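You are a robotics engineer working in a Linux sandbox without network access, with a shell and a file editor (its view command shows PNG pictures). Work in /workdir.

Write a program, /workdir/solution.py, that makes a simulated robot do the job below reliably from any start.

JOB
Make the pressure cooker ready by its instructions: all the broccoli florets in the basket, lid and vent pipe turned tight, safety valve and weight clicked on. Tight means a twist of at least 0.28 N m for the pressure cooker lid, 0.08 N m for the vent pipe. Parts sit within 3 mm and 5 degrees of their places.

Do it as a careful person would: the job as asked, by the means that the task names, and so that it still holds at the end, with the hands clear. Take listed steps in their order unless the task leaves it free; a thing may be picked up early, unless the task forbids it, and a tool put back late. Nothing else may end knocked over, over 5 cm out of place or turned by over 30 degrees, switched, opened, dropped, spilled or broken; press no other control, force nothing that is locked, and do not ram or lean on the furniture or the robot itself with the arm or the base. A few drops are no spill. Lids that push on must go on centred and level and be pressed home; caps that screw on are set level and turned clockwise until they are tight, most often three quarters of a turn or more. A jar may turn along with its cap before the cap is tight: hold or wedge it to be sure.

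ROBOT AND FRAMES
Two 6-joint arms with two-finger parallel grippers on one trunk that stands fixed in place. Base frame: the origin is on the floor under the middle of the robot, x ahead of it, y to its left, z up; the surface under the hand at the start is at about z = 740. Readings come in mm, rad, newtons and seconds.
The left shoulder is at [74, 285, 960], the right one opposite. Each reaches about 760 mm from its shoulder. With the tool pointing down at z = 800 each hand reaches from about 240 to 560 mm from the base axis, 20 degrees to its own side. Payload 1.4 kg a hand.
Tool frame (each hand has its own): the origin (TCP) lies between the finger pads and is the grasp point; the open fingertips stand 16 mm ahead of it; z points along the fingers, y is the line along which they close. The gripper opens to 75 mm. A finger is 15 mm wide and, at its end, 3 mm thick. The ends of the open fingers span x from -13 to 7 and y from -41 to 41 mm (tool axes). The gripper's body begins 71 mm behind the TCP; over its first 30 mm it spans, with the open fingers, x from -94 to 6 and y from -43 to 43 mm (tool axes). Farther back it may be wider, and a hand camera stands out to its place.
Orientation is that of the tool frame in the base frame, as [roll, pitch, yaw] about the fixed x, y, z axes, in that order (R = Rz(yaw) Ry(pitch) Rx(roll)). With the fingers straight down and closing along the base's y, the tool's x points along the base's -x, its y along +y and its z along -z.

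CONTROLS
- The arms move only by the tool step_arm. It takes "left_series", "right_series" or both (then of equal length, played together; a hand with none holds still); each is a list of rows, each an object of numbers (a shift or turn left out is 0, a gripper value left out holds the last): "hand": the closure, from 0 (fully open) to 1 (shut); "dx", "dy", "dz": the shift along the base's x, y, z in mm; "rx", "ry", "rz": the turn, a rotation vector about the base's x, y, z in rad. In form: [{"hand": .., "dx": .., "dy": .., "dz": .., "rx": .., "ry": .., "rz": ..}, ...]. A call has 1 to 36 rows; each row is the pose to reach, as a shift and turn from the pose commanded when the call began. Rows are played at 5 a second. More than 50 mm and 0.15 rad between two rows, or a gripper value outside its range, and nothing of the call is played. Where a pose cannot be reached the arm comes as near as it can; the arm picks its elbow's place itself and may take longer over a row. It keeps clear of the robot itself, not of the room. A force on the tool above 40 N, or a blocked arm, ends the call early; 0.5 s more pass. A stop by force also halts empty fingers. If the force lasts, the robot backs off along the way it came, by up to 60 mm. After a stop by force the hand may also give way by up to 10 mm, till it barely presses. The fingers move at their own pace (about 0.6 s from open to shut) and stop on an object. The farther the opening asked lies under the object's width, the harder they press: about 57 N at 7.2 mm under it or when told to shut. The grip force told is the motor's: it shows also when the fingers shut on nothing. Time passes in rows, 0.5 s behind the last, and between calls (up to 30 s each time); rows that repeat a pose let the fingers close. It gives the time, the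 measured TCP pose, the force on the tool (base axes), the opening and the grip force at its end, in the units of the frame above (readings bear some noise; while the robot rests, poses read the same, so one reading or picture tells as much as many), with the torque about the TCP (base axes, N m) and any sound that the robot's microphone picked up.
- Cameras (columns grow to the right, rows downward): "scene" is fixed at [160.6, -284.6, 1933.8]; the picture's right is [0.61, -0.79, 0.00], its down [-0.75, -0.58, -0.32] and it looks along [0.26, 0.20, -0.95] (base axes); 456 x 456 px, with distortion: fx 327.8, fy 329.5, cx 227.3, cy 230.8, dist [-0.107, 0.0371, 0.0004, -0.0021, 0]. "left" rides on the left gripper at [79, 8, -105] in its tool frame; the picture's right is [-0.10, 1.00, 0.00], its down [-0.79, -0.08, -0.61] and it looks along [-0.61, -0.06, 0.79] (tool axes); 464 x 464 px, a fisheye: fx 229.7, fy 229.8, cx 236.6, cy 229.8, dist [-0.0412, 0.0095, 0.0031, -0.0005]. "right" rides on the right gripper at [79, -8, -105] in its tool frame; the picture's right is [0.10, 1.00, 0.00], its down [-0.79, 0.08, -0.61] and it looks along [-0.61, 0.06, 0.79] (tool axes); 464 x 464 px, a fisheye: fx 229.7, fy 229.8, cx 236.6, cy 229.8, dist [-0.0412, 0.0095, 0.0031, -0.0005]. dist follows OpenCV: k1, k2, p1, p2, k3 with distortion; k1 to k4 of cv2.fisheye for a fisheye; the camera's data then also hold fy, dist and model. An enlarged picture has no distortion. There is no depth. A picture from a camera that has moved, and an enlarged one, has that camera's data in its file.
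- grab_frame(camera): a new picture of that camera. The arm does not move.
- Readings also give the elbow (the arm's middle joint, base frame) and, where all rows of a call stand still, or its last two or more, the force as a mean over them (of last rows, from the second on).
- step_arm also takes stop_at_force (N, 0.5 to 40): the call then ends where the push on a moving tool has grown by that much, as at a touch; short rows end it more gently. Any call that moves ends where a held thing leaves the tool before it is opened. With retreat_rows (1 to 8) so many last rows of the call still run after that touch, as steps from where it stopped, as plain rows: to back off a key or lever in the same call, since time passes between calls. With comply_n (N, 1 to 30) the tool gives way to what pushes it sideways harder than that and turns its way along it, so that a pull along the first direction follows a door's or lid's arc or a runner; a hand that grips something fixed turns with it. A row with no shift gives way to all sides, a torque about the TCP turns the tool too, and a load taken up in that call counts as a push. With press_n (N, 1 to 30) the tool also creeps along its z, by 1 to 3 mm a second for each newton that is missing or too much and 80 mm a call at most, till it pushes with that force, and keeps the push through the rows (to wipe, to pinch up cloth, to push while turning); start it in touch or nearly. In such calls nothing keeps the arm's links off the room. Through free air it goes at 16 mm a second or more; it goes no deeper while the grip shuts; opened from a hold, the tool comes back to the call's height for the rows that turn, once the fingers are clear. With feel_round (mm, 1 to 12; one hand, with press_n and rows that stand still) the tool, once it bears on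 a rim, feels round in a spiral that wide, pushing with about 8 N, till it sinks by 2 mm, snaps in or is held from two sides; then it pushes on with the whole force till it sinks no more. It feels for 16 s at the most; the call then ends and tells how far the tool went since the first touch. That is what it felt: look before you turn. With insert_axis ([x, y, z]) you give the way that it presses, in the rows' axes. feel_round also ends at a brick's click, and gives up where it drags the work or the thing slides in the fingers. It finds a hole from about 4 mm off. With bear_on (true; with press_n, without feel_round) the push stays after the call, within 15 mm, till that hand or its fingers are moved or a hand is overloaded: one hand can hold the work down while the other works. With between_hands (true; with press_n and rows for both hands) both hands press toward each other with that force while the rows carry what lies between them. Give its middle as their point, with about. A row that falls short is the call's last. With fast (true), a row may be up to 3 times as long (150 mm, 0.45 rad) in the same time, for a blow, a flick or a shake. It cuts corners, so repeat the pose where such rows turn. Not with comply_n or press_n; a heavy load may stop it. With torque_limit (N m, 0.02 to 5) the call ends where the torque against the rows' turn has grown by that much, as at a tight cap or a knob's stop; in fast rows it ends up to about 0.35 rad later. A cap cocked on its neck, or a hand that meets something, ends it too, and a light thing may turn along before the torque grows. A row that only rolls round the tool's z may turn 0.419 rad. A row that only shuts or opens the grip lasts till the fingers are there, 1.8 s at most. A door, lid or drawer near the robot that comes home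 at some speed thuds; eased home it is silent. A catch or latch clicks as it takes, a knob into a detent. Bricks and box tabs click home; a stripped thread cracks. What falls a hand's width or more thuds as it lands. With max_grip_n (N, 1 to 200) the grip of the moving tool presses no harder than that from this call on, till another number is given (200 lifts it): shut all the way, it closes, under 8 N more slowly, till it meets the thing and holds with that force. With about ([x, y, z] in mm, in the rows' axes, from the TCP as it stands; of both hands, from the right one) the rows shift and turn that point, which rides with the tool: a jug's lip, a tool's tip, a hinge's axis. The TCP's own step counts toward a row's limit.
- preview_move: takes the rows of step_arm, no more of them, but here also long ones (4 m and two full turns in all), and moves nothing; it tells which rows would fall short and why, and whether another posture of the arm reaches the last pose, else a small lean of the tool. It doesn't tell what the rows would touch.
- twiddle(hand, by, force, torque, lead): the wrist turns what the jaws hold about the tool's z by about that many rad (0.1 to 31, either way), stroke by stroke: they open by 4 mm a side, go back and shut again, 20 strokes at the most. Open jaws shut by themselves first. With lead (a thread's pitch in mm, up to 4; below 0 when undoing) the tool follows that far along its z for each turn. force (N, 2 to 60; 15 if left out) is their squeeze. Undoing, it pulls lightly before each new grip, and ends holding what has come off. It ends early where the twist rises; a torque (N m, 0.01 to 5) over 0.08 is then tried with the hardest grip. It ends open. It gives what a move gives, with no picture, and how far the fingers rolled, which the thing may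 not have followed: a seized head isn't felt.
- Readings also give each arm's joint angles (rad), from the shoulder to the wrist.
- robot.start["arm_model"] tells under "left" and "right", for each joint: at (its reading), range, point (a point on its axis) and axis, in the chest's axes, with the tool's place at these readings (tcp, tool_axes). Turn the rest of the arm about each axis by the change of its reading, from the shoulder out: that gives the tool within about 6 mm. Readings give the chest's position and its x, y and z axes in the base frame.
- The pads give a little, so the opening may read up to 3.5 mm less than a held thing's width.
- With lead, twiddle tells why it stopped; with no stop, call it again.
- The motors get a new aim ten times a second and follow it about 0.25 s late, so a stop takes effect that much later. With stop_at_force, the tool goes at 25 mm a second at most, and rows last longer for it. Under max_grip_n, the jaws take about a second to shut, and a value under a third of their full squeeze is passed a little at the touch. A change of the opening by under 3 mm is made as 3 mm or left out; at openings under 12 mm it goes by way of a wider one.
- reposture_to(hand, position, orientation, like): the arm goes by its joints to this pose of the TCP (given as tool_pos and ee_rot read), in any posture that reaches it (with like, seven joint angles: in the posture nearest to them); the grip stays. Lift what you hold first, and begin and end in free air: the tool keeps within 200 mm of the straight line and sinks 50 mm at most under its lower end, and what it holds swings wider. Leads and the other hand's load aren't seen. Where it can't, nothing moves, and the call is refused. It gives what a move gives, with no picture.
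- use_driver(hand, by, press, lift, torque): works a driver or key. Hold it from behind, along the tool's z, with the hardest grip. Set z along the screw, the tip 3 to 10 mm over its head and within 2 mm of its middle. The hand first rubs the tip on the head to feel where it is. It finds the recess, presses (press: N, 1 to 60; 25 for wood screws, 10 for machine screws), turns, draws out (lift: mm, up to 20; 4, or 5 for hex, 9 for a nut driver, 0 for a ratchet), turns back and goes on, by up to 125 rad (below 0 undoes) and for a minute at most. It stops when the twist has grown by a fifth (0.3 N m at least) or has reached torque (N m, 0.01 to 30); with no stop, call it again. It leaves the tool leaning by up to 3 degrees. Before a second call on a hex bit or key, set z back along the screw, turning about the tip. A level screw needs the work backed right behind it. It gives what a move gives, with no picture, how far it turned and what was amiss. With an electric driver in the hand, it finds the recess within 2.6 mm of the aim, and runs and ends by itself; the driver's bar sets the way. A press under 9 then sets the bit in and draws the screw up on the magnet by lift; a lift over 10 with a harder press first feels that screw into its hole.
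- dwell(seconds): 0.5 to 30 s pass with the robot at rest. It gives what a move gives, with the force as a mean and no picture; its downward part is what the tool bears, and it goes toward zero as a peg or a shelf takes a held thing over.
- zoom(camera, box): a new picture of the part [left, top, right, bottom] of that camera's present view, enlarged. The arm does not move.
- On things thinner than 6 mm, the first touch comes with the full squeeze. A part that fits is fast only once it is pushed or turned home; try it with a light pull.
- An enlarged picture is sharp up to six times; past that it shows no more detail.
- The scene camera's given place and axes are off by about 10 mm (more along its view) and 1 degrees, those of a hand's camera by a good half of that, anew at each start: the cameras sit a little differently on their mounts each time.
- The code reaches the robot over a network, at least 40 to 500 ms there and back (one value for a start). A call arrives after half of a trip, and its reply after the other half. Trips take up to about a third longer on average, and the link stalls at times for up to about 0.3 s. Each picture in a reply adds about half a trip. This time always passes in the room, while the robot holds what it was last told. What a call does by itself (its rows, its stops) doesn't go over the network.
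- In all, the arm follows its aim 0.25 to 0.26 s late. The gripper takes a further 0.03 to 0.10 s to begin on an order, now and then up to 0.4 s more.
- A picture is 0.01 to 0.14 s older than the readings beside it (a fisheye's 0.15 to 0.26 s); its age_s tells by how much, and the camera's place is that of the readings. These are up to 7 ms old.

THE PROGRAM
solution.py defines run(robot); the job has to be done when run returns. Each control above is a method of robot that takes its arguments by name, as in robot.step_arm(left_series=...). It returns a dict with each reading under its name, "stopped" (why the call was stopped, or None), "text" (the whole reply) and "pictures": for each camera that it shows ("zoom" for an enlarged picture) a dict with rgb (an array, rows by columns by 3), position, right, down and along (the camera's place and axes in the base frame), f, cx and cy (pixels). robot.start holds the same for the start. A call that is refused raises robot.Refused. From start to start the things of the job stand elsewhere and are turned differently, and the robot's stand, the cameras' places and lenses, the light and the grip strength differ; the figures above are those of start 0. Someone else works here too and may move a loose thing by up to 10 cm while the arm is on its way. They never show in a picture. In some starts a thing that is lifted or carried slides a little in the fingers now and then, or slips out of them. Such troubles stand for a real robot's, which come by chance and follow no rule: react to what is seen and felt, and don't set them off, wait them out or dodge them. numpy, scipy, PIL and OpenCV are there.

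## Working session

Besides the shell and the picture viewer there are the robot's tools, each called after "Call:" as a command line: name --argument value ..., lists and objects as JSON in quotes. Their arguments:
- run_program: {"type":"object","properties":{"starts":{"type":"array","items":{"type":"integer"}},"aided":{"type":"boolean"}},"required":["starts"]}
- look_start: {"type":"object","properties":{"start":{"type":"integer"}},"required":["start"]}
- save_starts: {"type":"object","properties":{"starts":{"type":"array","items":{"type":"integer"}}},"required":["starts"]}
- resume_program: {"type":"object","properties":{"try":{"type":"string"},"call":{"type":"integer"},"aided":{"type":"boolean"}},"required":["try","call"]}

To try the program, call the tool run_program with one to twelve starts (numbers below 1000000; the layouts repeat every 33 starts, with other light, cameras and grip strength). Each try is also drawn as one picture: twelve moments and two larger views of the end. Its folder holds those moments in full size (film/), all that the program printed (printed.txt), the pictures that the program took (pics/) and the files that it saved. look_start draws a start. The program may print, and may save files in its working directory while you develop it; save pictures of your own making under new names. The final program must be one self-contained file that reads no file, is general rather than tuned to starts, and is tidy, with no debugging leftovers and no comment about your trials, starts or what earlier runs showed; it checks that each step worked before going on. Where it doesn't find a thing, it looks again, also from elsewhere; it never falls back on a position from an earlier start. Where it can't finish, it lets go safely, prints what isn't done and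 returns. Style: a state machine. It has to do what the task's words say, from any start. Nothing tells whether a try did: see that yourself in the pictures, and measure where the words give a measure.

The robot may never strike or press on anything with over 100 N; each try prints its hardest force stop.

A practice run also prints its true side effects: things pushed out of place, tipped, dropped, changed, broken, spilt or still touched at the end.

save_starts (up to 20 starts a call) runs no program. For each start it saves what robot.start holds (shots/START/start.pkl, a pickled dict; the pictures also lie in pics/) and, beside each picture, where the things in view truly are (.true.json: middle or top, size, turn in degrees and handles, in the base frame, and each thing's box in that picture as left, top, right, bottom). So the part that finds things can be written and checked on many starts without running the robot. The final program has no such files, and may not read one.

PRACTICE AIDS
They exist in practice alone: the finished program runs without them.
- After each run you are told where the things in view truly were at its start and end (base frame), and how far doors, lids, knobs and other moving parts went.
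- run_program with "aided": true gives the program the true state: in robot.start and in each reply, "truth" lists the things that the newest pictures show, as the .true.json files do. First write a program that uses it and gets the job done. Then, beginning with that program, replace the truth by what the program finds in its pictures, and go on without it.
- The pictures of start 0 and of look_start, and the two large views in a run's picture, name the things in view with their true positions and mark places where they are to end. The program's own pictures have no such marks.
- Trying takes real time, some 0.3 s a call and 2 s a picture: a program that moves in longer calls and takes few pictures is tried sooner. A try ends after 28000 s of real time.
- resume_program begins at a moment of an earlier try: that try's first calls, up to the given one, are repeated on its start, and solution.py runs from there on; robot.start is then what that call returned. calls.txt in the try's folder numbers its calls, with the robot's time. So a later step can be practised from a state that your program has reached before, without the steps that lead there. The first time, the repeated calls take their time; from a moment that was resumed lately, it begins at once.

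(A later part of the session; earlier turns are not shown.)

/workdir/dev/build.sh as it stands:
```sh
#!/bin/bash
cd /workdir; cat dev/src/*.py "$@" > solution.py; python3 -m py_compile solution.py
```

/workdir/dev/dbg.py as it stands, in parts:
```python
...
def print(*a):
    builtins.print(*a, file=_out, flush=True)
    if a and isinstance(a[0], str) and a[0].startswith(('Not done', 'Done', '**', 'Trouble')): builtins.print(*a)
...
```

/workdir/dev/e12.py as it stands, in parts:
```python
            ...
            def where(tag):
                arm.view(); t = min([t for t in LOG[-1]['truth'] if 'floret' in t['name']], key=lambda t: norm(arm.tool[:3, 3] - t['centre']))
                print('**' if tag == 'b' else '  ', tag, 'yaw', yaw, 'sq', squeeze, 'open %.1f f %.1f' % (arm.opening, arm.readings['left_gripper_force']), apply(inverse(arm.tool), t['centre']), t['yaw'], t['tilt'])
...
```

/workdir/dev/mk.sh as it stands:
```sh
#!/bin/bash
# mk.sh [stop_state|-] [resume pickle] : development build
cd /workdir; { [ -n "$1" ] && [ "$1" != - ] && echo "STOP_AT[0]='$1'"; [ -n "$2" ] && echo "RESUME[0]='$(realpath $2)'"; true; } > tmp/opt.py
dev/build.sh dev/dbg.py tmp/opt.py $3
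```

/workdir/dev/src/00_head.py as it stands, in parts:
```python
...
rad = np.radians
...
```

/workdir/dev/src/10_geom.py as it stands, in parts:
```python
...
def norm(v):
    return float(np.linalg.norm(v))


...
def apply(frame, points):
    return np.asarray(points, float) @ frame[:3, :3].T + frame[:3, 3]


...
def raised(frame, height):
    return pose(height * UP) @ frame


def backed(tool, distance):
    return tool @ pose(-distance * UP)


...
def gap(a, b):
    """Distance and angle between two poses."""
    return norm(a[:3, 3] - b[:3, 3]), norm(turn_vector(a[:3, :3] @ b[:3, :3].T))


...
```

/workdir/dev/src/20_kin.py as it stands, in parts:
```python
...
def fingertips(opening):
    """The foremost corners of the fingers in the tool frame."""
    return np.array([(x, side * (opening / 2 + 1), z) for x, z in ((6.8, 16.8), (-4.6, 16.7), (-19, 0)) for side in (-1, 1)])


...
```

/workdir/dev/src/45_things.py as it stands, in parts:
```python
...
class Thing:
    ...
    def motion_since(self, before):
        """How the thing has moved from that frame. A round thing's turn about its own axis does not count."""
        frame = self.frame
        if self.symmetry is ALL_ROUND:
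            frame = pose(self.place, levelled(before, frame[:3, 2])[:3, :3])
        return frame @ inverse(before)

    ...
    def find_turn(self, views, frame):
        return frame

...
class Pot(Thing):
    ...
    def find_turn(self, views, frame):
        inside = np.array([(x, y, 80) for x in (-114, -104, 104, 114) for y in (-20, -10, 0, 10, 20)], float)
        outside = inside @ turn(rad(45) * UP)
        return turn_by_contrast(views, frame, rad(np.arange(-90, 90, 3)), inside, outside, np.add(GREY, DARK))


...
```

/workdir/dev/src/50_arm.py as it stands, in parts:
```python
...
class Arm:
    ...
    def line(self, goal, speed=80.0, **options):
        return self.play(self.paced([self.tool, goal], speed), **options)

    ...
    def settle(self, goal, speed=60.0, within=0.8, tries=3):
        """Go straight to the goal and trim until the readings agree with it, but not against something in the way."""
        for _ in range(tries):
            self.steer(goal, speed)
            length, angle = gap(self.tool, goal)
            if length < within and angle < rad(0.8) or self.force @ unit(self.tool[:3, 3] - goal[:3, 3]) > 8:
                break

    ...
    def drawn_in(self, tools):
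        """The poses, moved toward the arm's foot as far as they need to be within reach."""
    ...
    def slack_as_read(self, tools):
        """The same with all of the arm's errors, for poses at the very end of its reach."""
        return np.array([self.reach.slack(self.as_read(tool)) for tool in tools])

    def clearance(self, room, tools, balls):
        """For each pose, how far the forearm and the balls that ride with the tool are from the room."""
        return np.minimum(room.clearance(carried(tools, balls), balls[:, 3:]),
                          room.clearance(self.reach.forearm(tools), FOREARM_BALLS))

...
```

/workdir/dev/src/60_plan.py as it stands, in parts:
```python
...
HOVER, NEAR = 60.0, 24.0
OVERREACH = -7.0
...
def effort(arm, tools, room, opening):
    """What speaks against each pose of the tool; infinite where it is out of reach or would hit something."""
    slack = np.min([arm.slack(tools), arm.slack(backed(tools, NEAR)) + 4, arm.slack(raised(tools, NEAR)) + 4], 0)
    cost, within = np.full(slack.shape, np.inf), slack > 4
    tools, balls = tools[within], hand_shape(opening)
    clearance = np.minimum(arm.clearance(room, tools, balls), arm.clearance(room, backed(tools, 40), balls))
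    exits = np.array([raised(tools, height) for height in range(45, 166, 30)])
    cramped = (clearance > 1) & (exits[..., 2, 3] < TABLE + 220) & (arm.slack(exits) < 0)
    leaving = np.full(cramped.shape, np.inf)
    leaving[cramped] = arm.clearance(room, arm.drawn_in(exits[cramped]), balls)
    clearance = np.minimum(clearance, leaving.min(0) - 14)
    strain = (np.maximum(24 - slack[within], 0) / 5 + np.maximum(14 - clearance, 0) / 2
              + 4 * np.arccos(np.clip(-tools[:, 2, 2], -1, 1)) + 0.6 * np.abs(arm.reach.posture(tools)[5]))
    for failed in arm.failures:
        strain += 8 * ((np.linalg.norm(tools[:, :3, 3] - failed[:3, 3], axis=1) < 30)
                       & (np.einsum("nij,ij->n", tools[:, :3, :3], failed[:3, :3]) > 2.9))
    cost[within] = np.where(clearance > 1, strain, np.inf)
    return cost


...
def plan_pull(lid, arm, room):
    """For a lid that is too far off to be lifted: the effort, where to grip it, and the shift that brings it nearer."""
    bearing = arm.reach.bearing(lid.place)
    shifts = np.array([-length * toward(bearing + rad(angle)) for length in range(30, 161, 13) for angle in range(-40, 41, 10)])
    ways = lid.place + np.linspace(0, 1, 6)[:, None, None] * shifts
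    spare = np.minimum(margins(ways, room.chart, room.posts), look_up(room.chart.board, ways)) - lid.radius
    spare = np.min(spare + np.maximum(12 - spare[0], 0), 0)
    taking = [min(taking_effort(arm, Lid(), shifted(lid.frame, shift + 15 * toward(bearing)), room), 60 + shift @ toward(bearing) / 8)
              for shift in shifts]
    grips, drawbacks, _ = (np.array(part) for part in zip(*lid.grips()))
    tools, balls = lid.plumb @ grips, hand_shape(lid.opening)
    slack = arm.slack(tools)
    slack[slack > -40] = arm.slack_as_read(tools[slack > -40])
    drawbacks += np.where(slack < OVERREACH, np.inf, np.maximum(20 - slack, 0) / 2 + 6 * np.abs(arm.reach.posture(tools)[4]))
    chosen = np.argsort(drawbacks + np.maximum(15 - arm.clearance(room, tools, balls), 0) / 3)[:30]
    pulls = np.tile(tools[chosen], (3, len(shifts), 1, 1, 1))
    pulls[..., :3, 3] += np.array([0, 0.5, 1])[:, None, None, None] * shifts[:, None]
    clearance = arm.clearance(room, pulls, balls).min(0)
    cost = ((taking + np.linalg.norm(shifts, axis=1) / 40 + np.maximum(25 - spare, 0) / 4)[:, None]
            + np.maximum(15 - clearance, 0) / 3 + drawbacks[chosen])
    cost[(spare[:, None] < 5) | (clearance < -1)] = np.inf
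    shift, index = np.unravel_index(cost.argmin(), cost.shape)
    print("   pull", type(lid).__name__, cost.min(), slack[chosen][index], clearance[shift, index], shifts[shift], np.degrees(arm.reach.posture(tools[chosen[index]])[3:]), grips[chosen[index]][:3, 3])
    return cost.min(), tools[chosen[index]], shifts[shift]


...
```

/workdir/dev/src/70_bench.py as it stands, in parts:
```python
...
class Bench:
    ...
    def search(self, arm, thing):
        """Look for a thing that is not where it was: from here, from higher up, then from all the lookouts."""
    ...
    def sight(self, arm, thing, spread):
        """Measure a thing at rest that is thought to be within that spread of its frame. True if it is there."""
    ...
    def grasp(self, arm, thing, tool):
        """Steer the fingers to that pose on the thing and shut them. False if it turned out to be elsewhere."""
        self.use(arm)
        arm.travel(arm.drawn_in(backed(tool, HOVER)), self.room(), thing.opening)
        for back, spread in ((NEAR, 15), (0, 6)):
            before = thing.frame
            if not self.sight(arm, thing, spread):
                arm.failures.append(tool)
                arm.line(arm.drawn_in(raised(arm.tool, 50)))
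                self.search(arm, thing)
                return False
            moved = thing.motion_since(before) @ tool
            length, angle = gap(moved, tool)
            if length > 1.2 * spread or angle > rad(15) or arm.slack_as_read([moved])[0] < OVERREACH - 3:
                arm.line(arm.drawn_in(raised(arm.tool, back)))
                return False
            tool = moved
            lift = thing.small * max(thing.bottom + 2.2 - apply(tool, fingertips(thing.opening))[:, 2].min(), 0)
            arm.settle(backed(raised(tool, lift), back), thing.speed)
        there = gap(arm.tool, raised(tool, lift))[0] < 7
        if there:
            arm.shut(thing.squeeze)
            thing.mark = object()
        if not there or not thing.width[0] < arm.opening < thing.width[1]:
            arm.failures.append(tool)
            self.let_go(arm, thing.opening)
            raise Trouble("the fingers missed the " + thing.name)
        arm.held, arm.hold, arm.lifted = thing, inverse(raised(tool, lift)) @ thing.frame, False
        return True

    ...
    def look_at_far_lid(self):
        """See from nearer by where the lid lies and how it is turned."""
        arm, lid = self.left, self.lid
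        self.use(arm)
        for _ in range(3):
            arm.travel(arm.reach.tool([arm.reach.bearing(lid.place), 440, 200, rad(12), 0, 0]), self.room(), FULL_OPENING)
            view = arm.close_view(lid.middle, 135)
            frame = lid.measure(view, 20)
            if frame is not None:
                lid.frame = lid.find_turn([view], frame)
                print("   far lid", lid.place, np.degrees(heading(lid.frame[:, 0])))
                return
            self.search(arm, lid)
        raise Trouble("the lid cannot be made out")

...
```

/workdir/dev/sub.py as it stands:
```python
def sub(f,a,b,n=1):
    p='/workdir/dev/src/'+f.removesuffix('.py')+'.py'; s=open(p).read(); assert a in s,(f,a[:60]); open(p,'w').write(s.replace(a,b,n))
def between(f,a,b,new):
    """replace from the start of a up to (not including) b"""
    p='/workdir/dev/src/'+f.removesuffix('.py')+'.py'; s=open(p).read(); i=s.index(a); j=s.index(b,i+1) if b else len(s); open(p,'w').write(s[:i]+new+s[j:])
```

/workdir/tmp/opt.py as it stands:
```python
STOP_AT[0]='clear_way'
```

View /workdir/tmp/a.png

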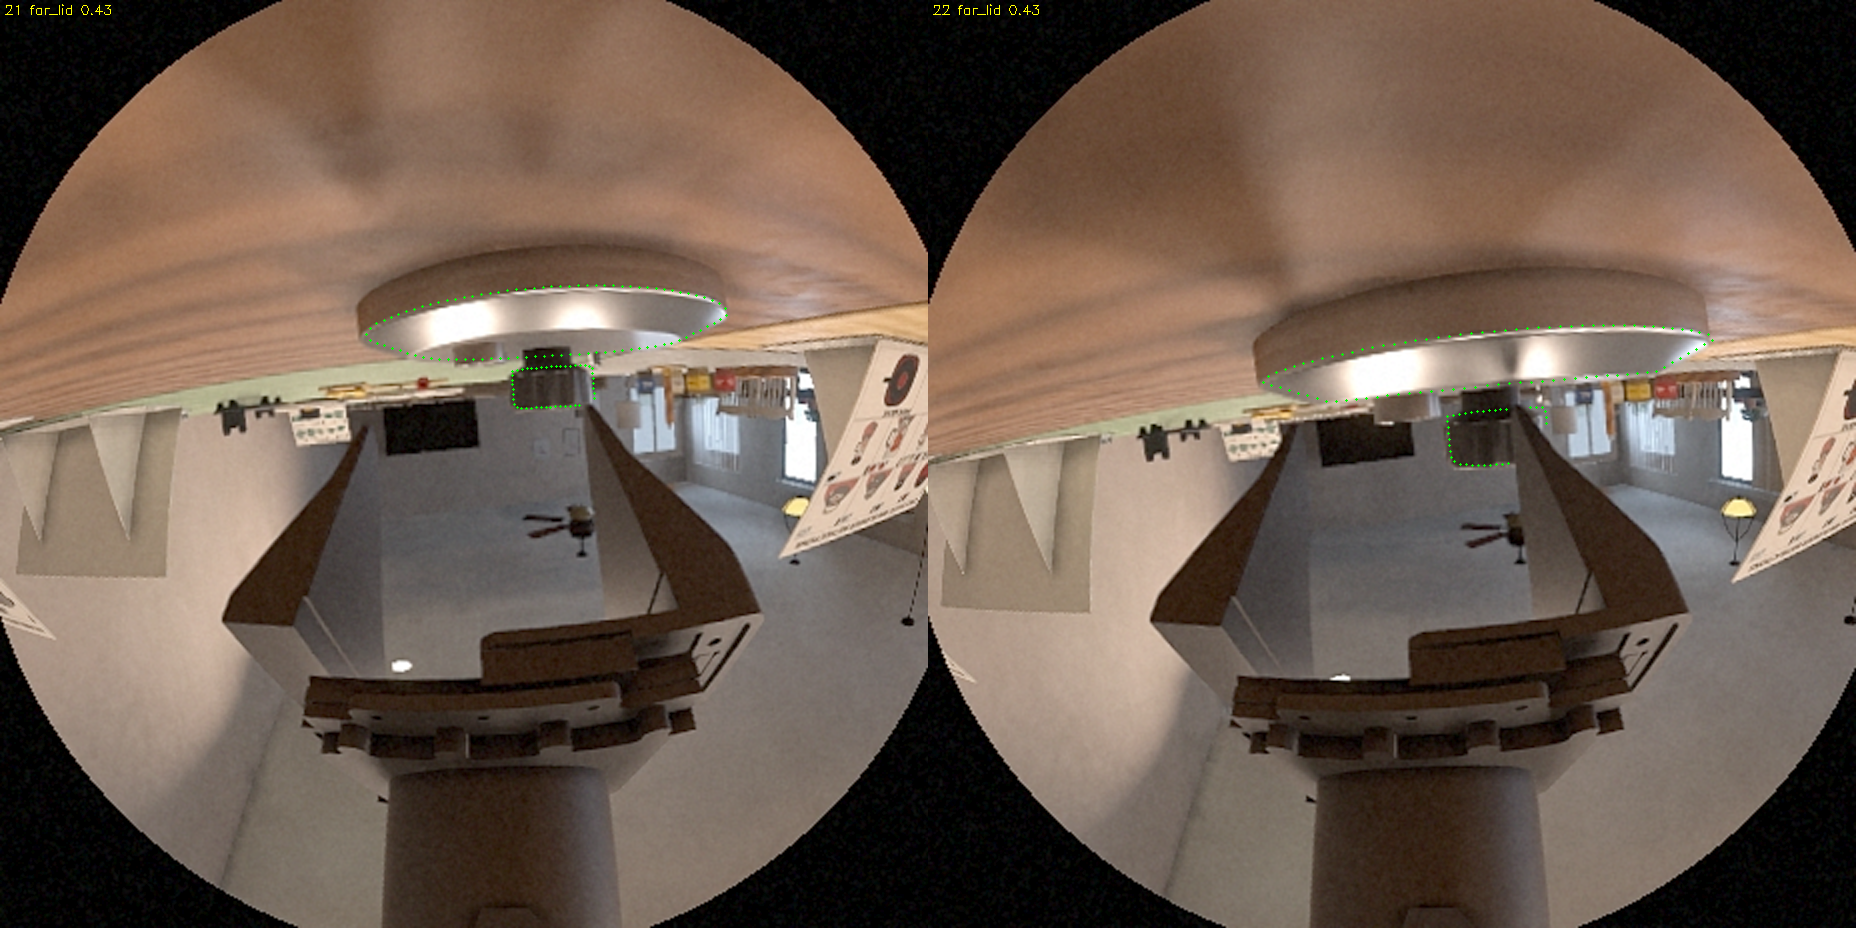

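```bash
cd /workdir && cat > tmp/ed.py <<'EOF'
import sys; sys.path.insert(0,'/workdir/dev')
from sub import *
between('70_bench','''        for back, spread in ((NEAR, 15), (0, 6)):''','''        there = gap(arm.tool''','''        for look, spread in enumerate((15, 6, 6, 6)):
            before = thing.frame
            if not self.sight(arm, thing, spread):
                arm.failures.append(tool)
                arm.line(arm.drawn_in(raised(arm.tool, 50)))
                self.search(arm, thing)
                return False
            moved = thing.motion_since(before) @ tool
            length, angle = gap(moved, tool)
            beyond = arm.slack_as_read([moved])[0] < OVERREACH - 3
            if length > 18 or angle > rad(15) or beyond:
                arm.failures += [tool] * beyond
                arm.line(arm.drawn_in(raised(arm.tool, NEAR)))
                return False
            tool, back = moved, NEAR * (look == 0 or look < 3 and length > 7)
            lift = thing.small * max(thing.bottom + 2.2 - apply(tool, fingertips(thing.opening))[:, 2].min(), 0)
            arm.settle(backed(raised(tool, lift), back), thing.speed)
            if not back:
                break
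''')
sub('70_bench','''beyond = arm.slack_as_read([moved])[0] < OVERREACH - 3''','''beyond = bool(arm.slack_as_read([moved])[0] < OVERREACH - 3)''')
sub('70_bench','''                lid.frame = lid.find_turn([view], frame)
                print("   far lid"''','''                lid.frame = raised(lid.find_turn([view], frame), lid.level - frame[2, 3])
                print("   far lid"''')
between('60_plan','''    for failed in arm.failures:''','''    cost[within] = ''','')
sub('60_plan','''cost[within] = np.where(clearance > 1, strain, np.inf)''','''cost[within] = np.where(clearance > 1, strain + 8 * arm.failures_at(tools), np.inf)''')
sub('60_plan','''    chosen = np.argsort(drawbacks''','''    drawbacks += 3 * arm.failures_at(tools)
    chosen = np.argsort(drawbacks''')
sub('50_arm','''    def clearance(self, room, tools, balls):''','''    def failures_at(self, tools):
        """For each pose, how often one much like it has come to nothing."""
        return sum((np.linalg.norm(tools[:, :3, 3] - failed[:3, 3], axis=1) < 30)
                   & (np.einsum("nij,ij->n", tools[:, :3, :3], failed[:3, :3]) > 2.9) for failed in self.failures)

    def clearance(self, room, tools, balls):''')
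EOF
python3 tmp/ed.py; dev/mk.sh -; sed -n '/^def effort/,/^def blindness/p' dev/src/60_plan.py
```

```text
def effort(arm, tools, room, opening):
    """What speaks against each pose of the tool; infinite where it is out of reach or would hit something."""
    slack = np.min([arm.slack(tools), arm.slack(backed(tools, NEAR)) + 4, arm.slack(raised(tools, NEAR)) + 4], 0)
    cost, within = np.full(slack.shape, np.inf), slack > 4
    tools, balls = tools[within], hand_shape(opening)
    clearance = np.minimum(arm.clearance(room, tools, balls), arm.clearance(room, backed(tools, 40), balls))
    exits = np.array([raised(tools, height) for height in range(45, 166, 30)])
    cramped = (clearance > 1) & (exits[..., 2, 3] < TABLE + 220) & (arm.slack(exits) < 0)
    leaving = np.full(cramped.shape, np.inf)
    leaving[cramped] = arm.clearance(room, arm.drawn_in(exits[cramped]), balls)
    clearance = np.minimum(clearance, leaving.min(0) - 14)
    strain = (np.maximum(24 - slack[within], 0) / 5 + np.maximum(14 - clearance, 0) / 2
              + 4 * np.arccos(np.clip(-tools[:, 2, 2], -1, 1)) + 0.6 * np.abs(arm.reach.posture(tools)[5]))
    cost[within] = np.where(clearance > 1, strain + 8 * arm.failures_at(tools), np.inf)
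    return cost


def blindness(tools, room, depth):
```

Call:
run_program --starts '[4,44,38,76]' --aided true

```text
start 4: the program ran to its end; ended at 1161 s after 561 calls; force stops 0; side effects: none; picture: runs/037_start4/film.png
truly, at the start (base frame, mm): pressure cooker pot middle [520.0, 60.0, 797.0], turned -90.0 degrees; steamer trivet middle [377.0, 272.0, 752.0], turned -78.0 degrees; steamer basket middle [373.0, -147.0, 777.0], turned -89.0 degrees; broccoli floret middle [330.0, 135.0, 768.0], turned -90.0 degrees; broccoli floret middle [276.0, 70.0, 764.0], turned 106.0 degrees; broccoli floret middle [345.0, -25.0, 768.0], turned -169.0 degrees; sealing ring middle [586.0, -204.0, 759.0], turned -75.0 degrees; pressure cooker lid middle [720.0, 348.0, 769.0], turned 140.0 degrees; safety valve middle [522.0, 322.0, 750.0], turned 68.0 degrees; vent pipe middle [405.0, -336.0, 748.0], turned -108.0 degrees; pressure weight middle [353.0, -319.0, 756.0], turned 45.0 degrees; cream prep board middle [335.0, 60.0, 744.0], turned -90.0 degrees; long drying board middle [586.0, -204.0, 747.0], turned -75.0 degrees; valve holder middle [360.0, 410.0, 744.0], turned -90.0 degrees
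truly, at the end (base frame, mm): pressure cooker pot middle [376.0, 299.0, 797.0], turned 1.0 degrees; pressure cooker lid middle [376.0, 299.0, 874.0], turned 48.0 degrees; safety valve middle [341.0, 260.0, 882.0], turned 142.0 degrees; vent pipe middle [411.0, 337.0, 888.0], turned -44.0 degrees; pressure weight middle [411.0, 337.0, 903.0], turned -177.0 degrees; valve holder middle [360.0, 410.0, 744.0], turned -90.0 degrees
Done.

start 44: the program ran to its end; ended at 1374 s after 649 calls; force stops 0; side effects: none; picture: runs/037_start44/film.png
truly, at the start (base frame, mm): pressure cooker pot middle [620.0, 60.0, 797.0], turned -90.0 degrees; steamer trivet middle [554.0, 275.0, 752.0], turned -93.0 degrees; steamer basket middle [474.0, -146.0, 777.0], turned -90.0 degrees; broccoli floret middle [430.0, 135.0, 768.0], turned -90.0 degrees; broccoli floret middle [430.0, 60.0, 769.0], turned -90.0 degrees; broccoli floret middle [430.0, -15.0, 768.0], turned -90.0 degrees; sealing ring middle [653.0, -333.0, 759.0], turned -84.0 degrees; pressure cooker lid middle [790.0, 476.0, 769.0], turned 52.0 degrees; safety valve middle [513.0, 461.0, 750.0], turned 28.0 degrees; vent pipe middle [445.0, -260.0, 748.0], turned 116.0 degrees; pressure weight middle [456.0, -341.0, 756.0], turned -167.0 degrees; valve holder middle [460.0, 410.0, 744.0], turned -90.0 degrees
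truly, at the end (base frame, mm): pressure cooker pot middle [418.0, 267.0, 797.0], turned -96.0 degrees; pressure cooker lid middle [418.0, 267.0, 874.0], turned -143.0 degrees; safety valve middle [460.0, 298.0, 882.0], turned -167.0 degrees; vent pipe middle [376.0, 236.0, 887.0], turned -36.0 degrees; pressure weight middle [376.0, 236.0, 903.0], turned -100.0 degrees; valve holder middle [460.0, 408.0, 744.0], turned -90.0 degrees
Trouble: the fingers missed the floret.
Trouble: the pot is not where it was.
Trouble: the lid lay askew.
Done.

start 38: the program ran to its end; ended at 1034 s after 543 calls; force stops 0; side effects: none; picture: runs/037_start38/film.png
truly, at the start (base frame, mm): pressure cooker pot middle [562.0, 63.0, 797.0], turned -93.0 degrees; steamer trivet middle [380.0, 260.0, 752.0], turned -70.0 degrees; steamer basket middle [385.0, -140.0, 777.0], turned -90.0 degrees; broccoli floret middle [330.0, 135.0, 768.0], turned -90.0 degrees; broccoli floret middle [330.0, 60.0, 769.0], turned -90.0 degrees; broccoli floret middle [300.0, -15.0, 767.0], turned -26.0 degrees; sealing ring middle [518.0, -307.0, 759.0], turned -98.0 degrees; pressure cooker lid middle [540.0, 392.0, 769.0], turned -47.0 degrees; safety valve middle [313.0, 466.0, 750.0], turned 87.0 degrees; vent pipe middle [360.0, -265.0, 748.0], turned 21.0 degrees; pressure weight middle [343.0, -316.0, 756.0], turned -169.0 degrees; valve holder middle [360.0, 410.0, 744.0], turned -90.0 degrees; cream prep board middle [335.0, 60.0, 744.0], turned -90.0 degrees; long drying board middle [518.0, -307.0, 747.0], turned -98.0 degrees
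truly, at the end (base frame, mm): pressure cooker pot middle [435.0, 285.0, 797.0], turned -174.0 degrees; pressure cooker lid middle [435.0, 285.0, 874.0], turned 126.0 degrees; safety valve middle [465.0, 242.0, 882.0], turned 2.0 degrees; vent pipe middle [405.0, 327.0, 887.0], turned 99.0 degrees; pressure weight middle [405.0, 327.0, 903.0], turned -146.0 degrees; valve holder middle [360.0, 410.0, 744.0], turned -90.0 degrees; long drying board middle [518.0, -307.0, 747.0], turned -98.0 degrees
Done.

start 76: the program ran to its end; ended at 1067 s after 590 calls; force stops 0; side effects: none; picture: runs/037_start76/film.png
truly, at the start (base frame, mm): pressure cooker pot middle [478.0, 98.0, 797.0], turned 178.0 degrees; steamer trivet middle [325.0, 311.0, 752.0], turned -71.0 degrees; steamer basket middle [297.0, -121.0, 777.0], turned -94.0 degrees; broccoli floret middle [271.0, 182.0, 768.0], turned -90.0 degrees; broccoli floret middle [272.0, 107.0, 769.0], turned -90.0 degrees; broccoli floret middle [272.0, 32.0, 768.0], turned -90.0 degrees; sealing ring middle [513.0, -219.0, 759.0], turned -76.0 degrees; pressure cooker lid middle [543.0, 340.0, 769.0], turned -70.0 degrees; safety valve middle [227.0, 453.0, 750.0], turned -38.0 degrees; vent pipe middle [338.0, -234.0, 748.0], turned -5.0 degrees; pressure weight middle [333.0, -318.0, 756.0], turned -5.0 degrees; cream prep board middle [276.0, 107.0, 744.0], turned -90.0 degrees; long drying board middle [513.0, -219.0, 747.0], turned -76.0 degrees; valve holder middle [310.0, 460.0, 744.0], turned -90.0 degrees
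truly, at the end (base frame, mm): pressure cooker pot middle [425.0, 295.0, 797.0], turned 180.0 degrees; pressure cooker lid middle [425.0, 295.0, 874.0], turned 122.0 degrees; safety valve middle [452.0, 251.0, 882.0], turned 162.0 degrees; vent pipe middle [397.0, 339.0, 887.0], turned 92.0 degrees; pressure weight middle [397.0, 339.0, 903.0], turned 72.0 degrees; valve holder middle [310.0, 460.0, 744.0], turned -90.0 degrees; long drying board middle [513.0, -219.0, 747.0], turned -76.0 degrees; cream prep board middle [276.0, 107.0, 744.0], turned -90.0 degrees
Trouble: the left arm was stopped: stopped in row 4 (left hand): the held thing left the tool; the commanded pose is now the measured one.
Trouble: the left arm was stopped: stopped in row 5 (left hand): the held thing left the tool; the commanded pose is now the measured one.
Trouble: the left arm was stopped: stopped in row 5 (left hand): the held thing left the tool; the commanded pose is now the measured one.
Trouble: the left arm was stopped: stopped in row 7 (left hand): the held thing left the tool; the commanded pose is now the measured one.
Done.
```

```bash
cd /workdir; grep -h 'route merit\|out of reach,\|fell short' runs/037_*/debug.txt | cut -c1-160 | head -20; echo; for s in 44 76; do echo "--- $s"; grep -v '^   #' runs/037_start$s/debug.txt | grep -B5 -A3 '^Trouble' | cut -c1-170; done
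```

```text
--- 44
   plan floret: left cost 2.5 lean 12 roll 28 spot None
   shut 44.1 force 13.6 moved [ 0.9  0.7 -0.7] F [-2.   0.9 -0.3]
   greens 956
== put_florets call 179 cpu 28
   plan floret: left cost 4.7 lean 0 roll 25 spot None
Trouble: the fingers missed the floret.
== recover call 190 cpu 29
== put_florets call 194 cpu 29
   plan floret: left cost 7.9 lean 0 roll 7 spot None
--
== put_lid call 287 cpu 33
   plan lid: left cost 19.0 lean 52 roll -26 spot (array([625., 168., 740.]), '')
   shut 42.8 force 54.7 moved [ 0.   0.5 -0.1] F [2.7 0.3 0.5]
   plan lid: left cost 4.4 lean 30 roll 12 spot None
   shut 42.6 force 55.1 moved [-0.2 -0.3  0. ] F [0.7 0.6 0.2]
Trouble: the pot is not where it was.
== recover call 318 cpu 36
   shut 42.6 force 54.8 moved [ 0.  -0.  -0.1] F [ 1.8  0.3 -4.1]
== put_lid call 333 cpu 37
--
   pot past lid [ 2.3  0.6 -0.1]
   lid down at 109.05253978395979 [0.3 0.4 0.6] None
   lid [  0.    0.  107.9] 2.666716880295681 -8.678928717192058
   plan lid: left cost 13.5 lean 31 roll -5 spot (array([625., 177., 740.]), '')
   shut 42.6 force 55.3 moved [ 0.1 -0.   0.3] F [1.  0.7 0. ]
Trouble: the lid lay askew.
== recover call 375 cpu 40
== clear_way call 380 cpu 40
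   way [418. 264.] 359.9945138470863 []
--- 76
   seated basket [-0.1 -0.4 29.3] 0.15407130939132524
== put_florets call 139 cpu 27
   plan floret: left cost 6.3 lean 0 roll 6 spot None
   shut 41.1 force 11.9 moved [ 1.1 -0.6  0. ] F [-0.2  0.1  0.1]
   !! stopped left stopped in row 4 (left hand): the held thing left the tool; the commanded pose is now the measured one
Trouble: the left arm was stopped: stopped in row 4 (left hand): the held thing left the tool; the commanded pose is now the measured one.
== recover call 157 cpu 28
   shut 0.0 force 0.0 moved [-0.2 -0.6  0.3] F [-0.3 -0.1 -0.5]
== put_florets call 162 cpu 28
--
   seated ring [ -0.4   1.  109.9] 0.26437577392381
== put_lid call 261 cpu 38
   plan lid: left cost 0.1 lean 0 roll 3 spot None
   shut 42.9 force 50.9 moved [-0.5  0.1  0.1] F [-0.6 -0.7 -0.7]
   !! stopped left stopped in row 5 (left hand): the held thing left the tool; the commanded pose is now the measured one
Trouble: the left arm was stopped: stopped in row 5 (left hand): the held thing left the tool; the commanded pose is now the measured one.
== recover call 270 cpu 38
   shut 0.0 force 39.4 moved [-0.   0.1 -0.2] F [ 0.5 -1.2 -0.6]
== put_lid call 275 cpu 38
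   plan lid: left cost 0.1 lean 1 roll 3 spot None
   shut 42.5 force 51.0 moved [-0.3  0.4 -0.1] F [-1.6 -1.9  0.6]
   !! stopped left stopped in row 5 (left hand): the held thing left the tool; the commanded pose is now the measured one
Trouble: the left arm was stopped: stopped in row 5 (left hand): the held thing left the tool; the commanded pose is now the measured one.
== recover call 286 cpu 39
   shut 0.0 force 39.2 moved [ 0.   0.1 -0.2] F [ 0.4  0.2 -0.1]
== put_lid call 291 cpu 39
--
   shut 7.4 force 51.1 moved [0.3 0.1 0. ] F [-0.1  0.9  0.2]
   plan vent pipe: left cost 0.1 lean 0 roll 2 spot None
   shut 7.4 force 51.1 moved [-0.   0.2 -0.5] F [-1.1 -0.8  0.7]
   !! stopped left stopped in row 7 (left hand): the held thing left the tool; the commanded pose is now the measured one
   ~~ ['heard: thud']
Trouble: the left arm was stopped: stopped in row 7 (left hand): the held thing left the tool; the commanded pose is now the measured one.
== recover call 381 cpu 58
   shut 0.0 force 35.1 moved [ 0.  -0.2 -0.3] F [ 1.4 -1.3  1. ]
   lid [  0.    0.  104.5] 0.22766853792359917 121.77498959544677
```

```bash
cd /workdir && ls && wc -l dev/src/*.py
```

```text
__pycache__
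dev
pics
runs
shots
solution.py
start0
tmp
    21 dev/src/00_head.py
   115 dev/src/10_geom.py
   118 dev/src/20_kin.py
    94 dev/src/30_view.py
   195 dev/src/35_fit.py
   104 dev/src/40_parts.py
   378 dev/src/45_things.py
   272 dev/src/50_arm.py
    54 dev/src/55_calib.py
   206 dev/src/57_search.py
   164 dev/src/60_plan.py
   316 dev/src/70_bench.py
   526 dev/src/80_job.py
  2563 total
```

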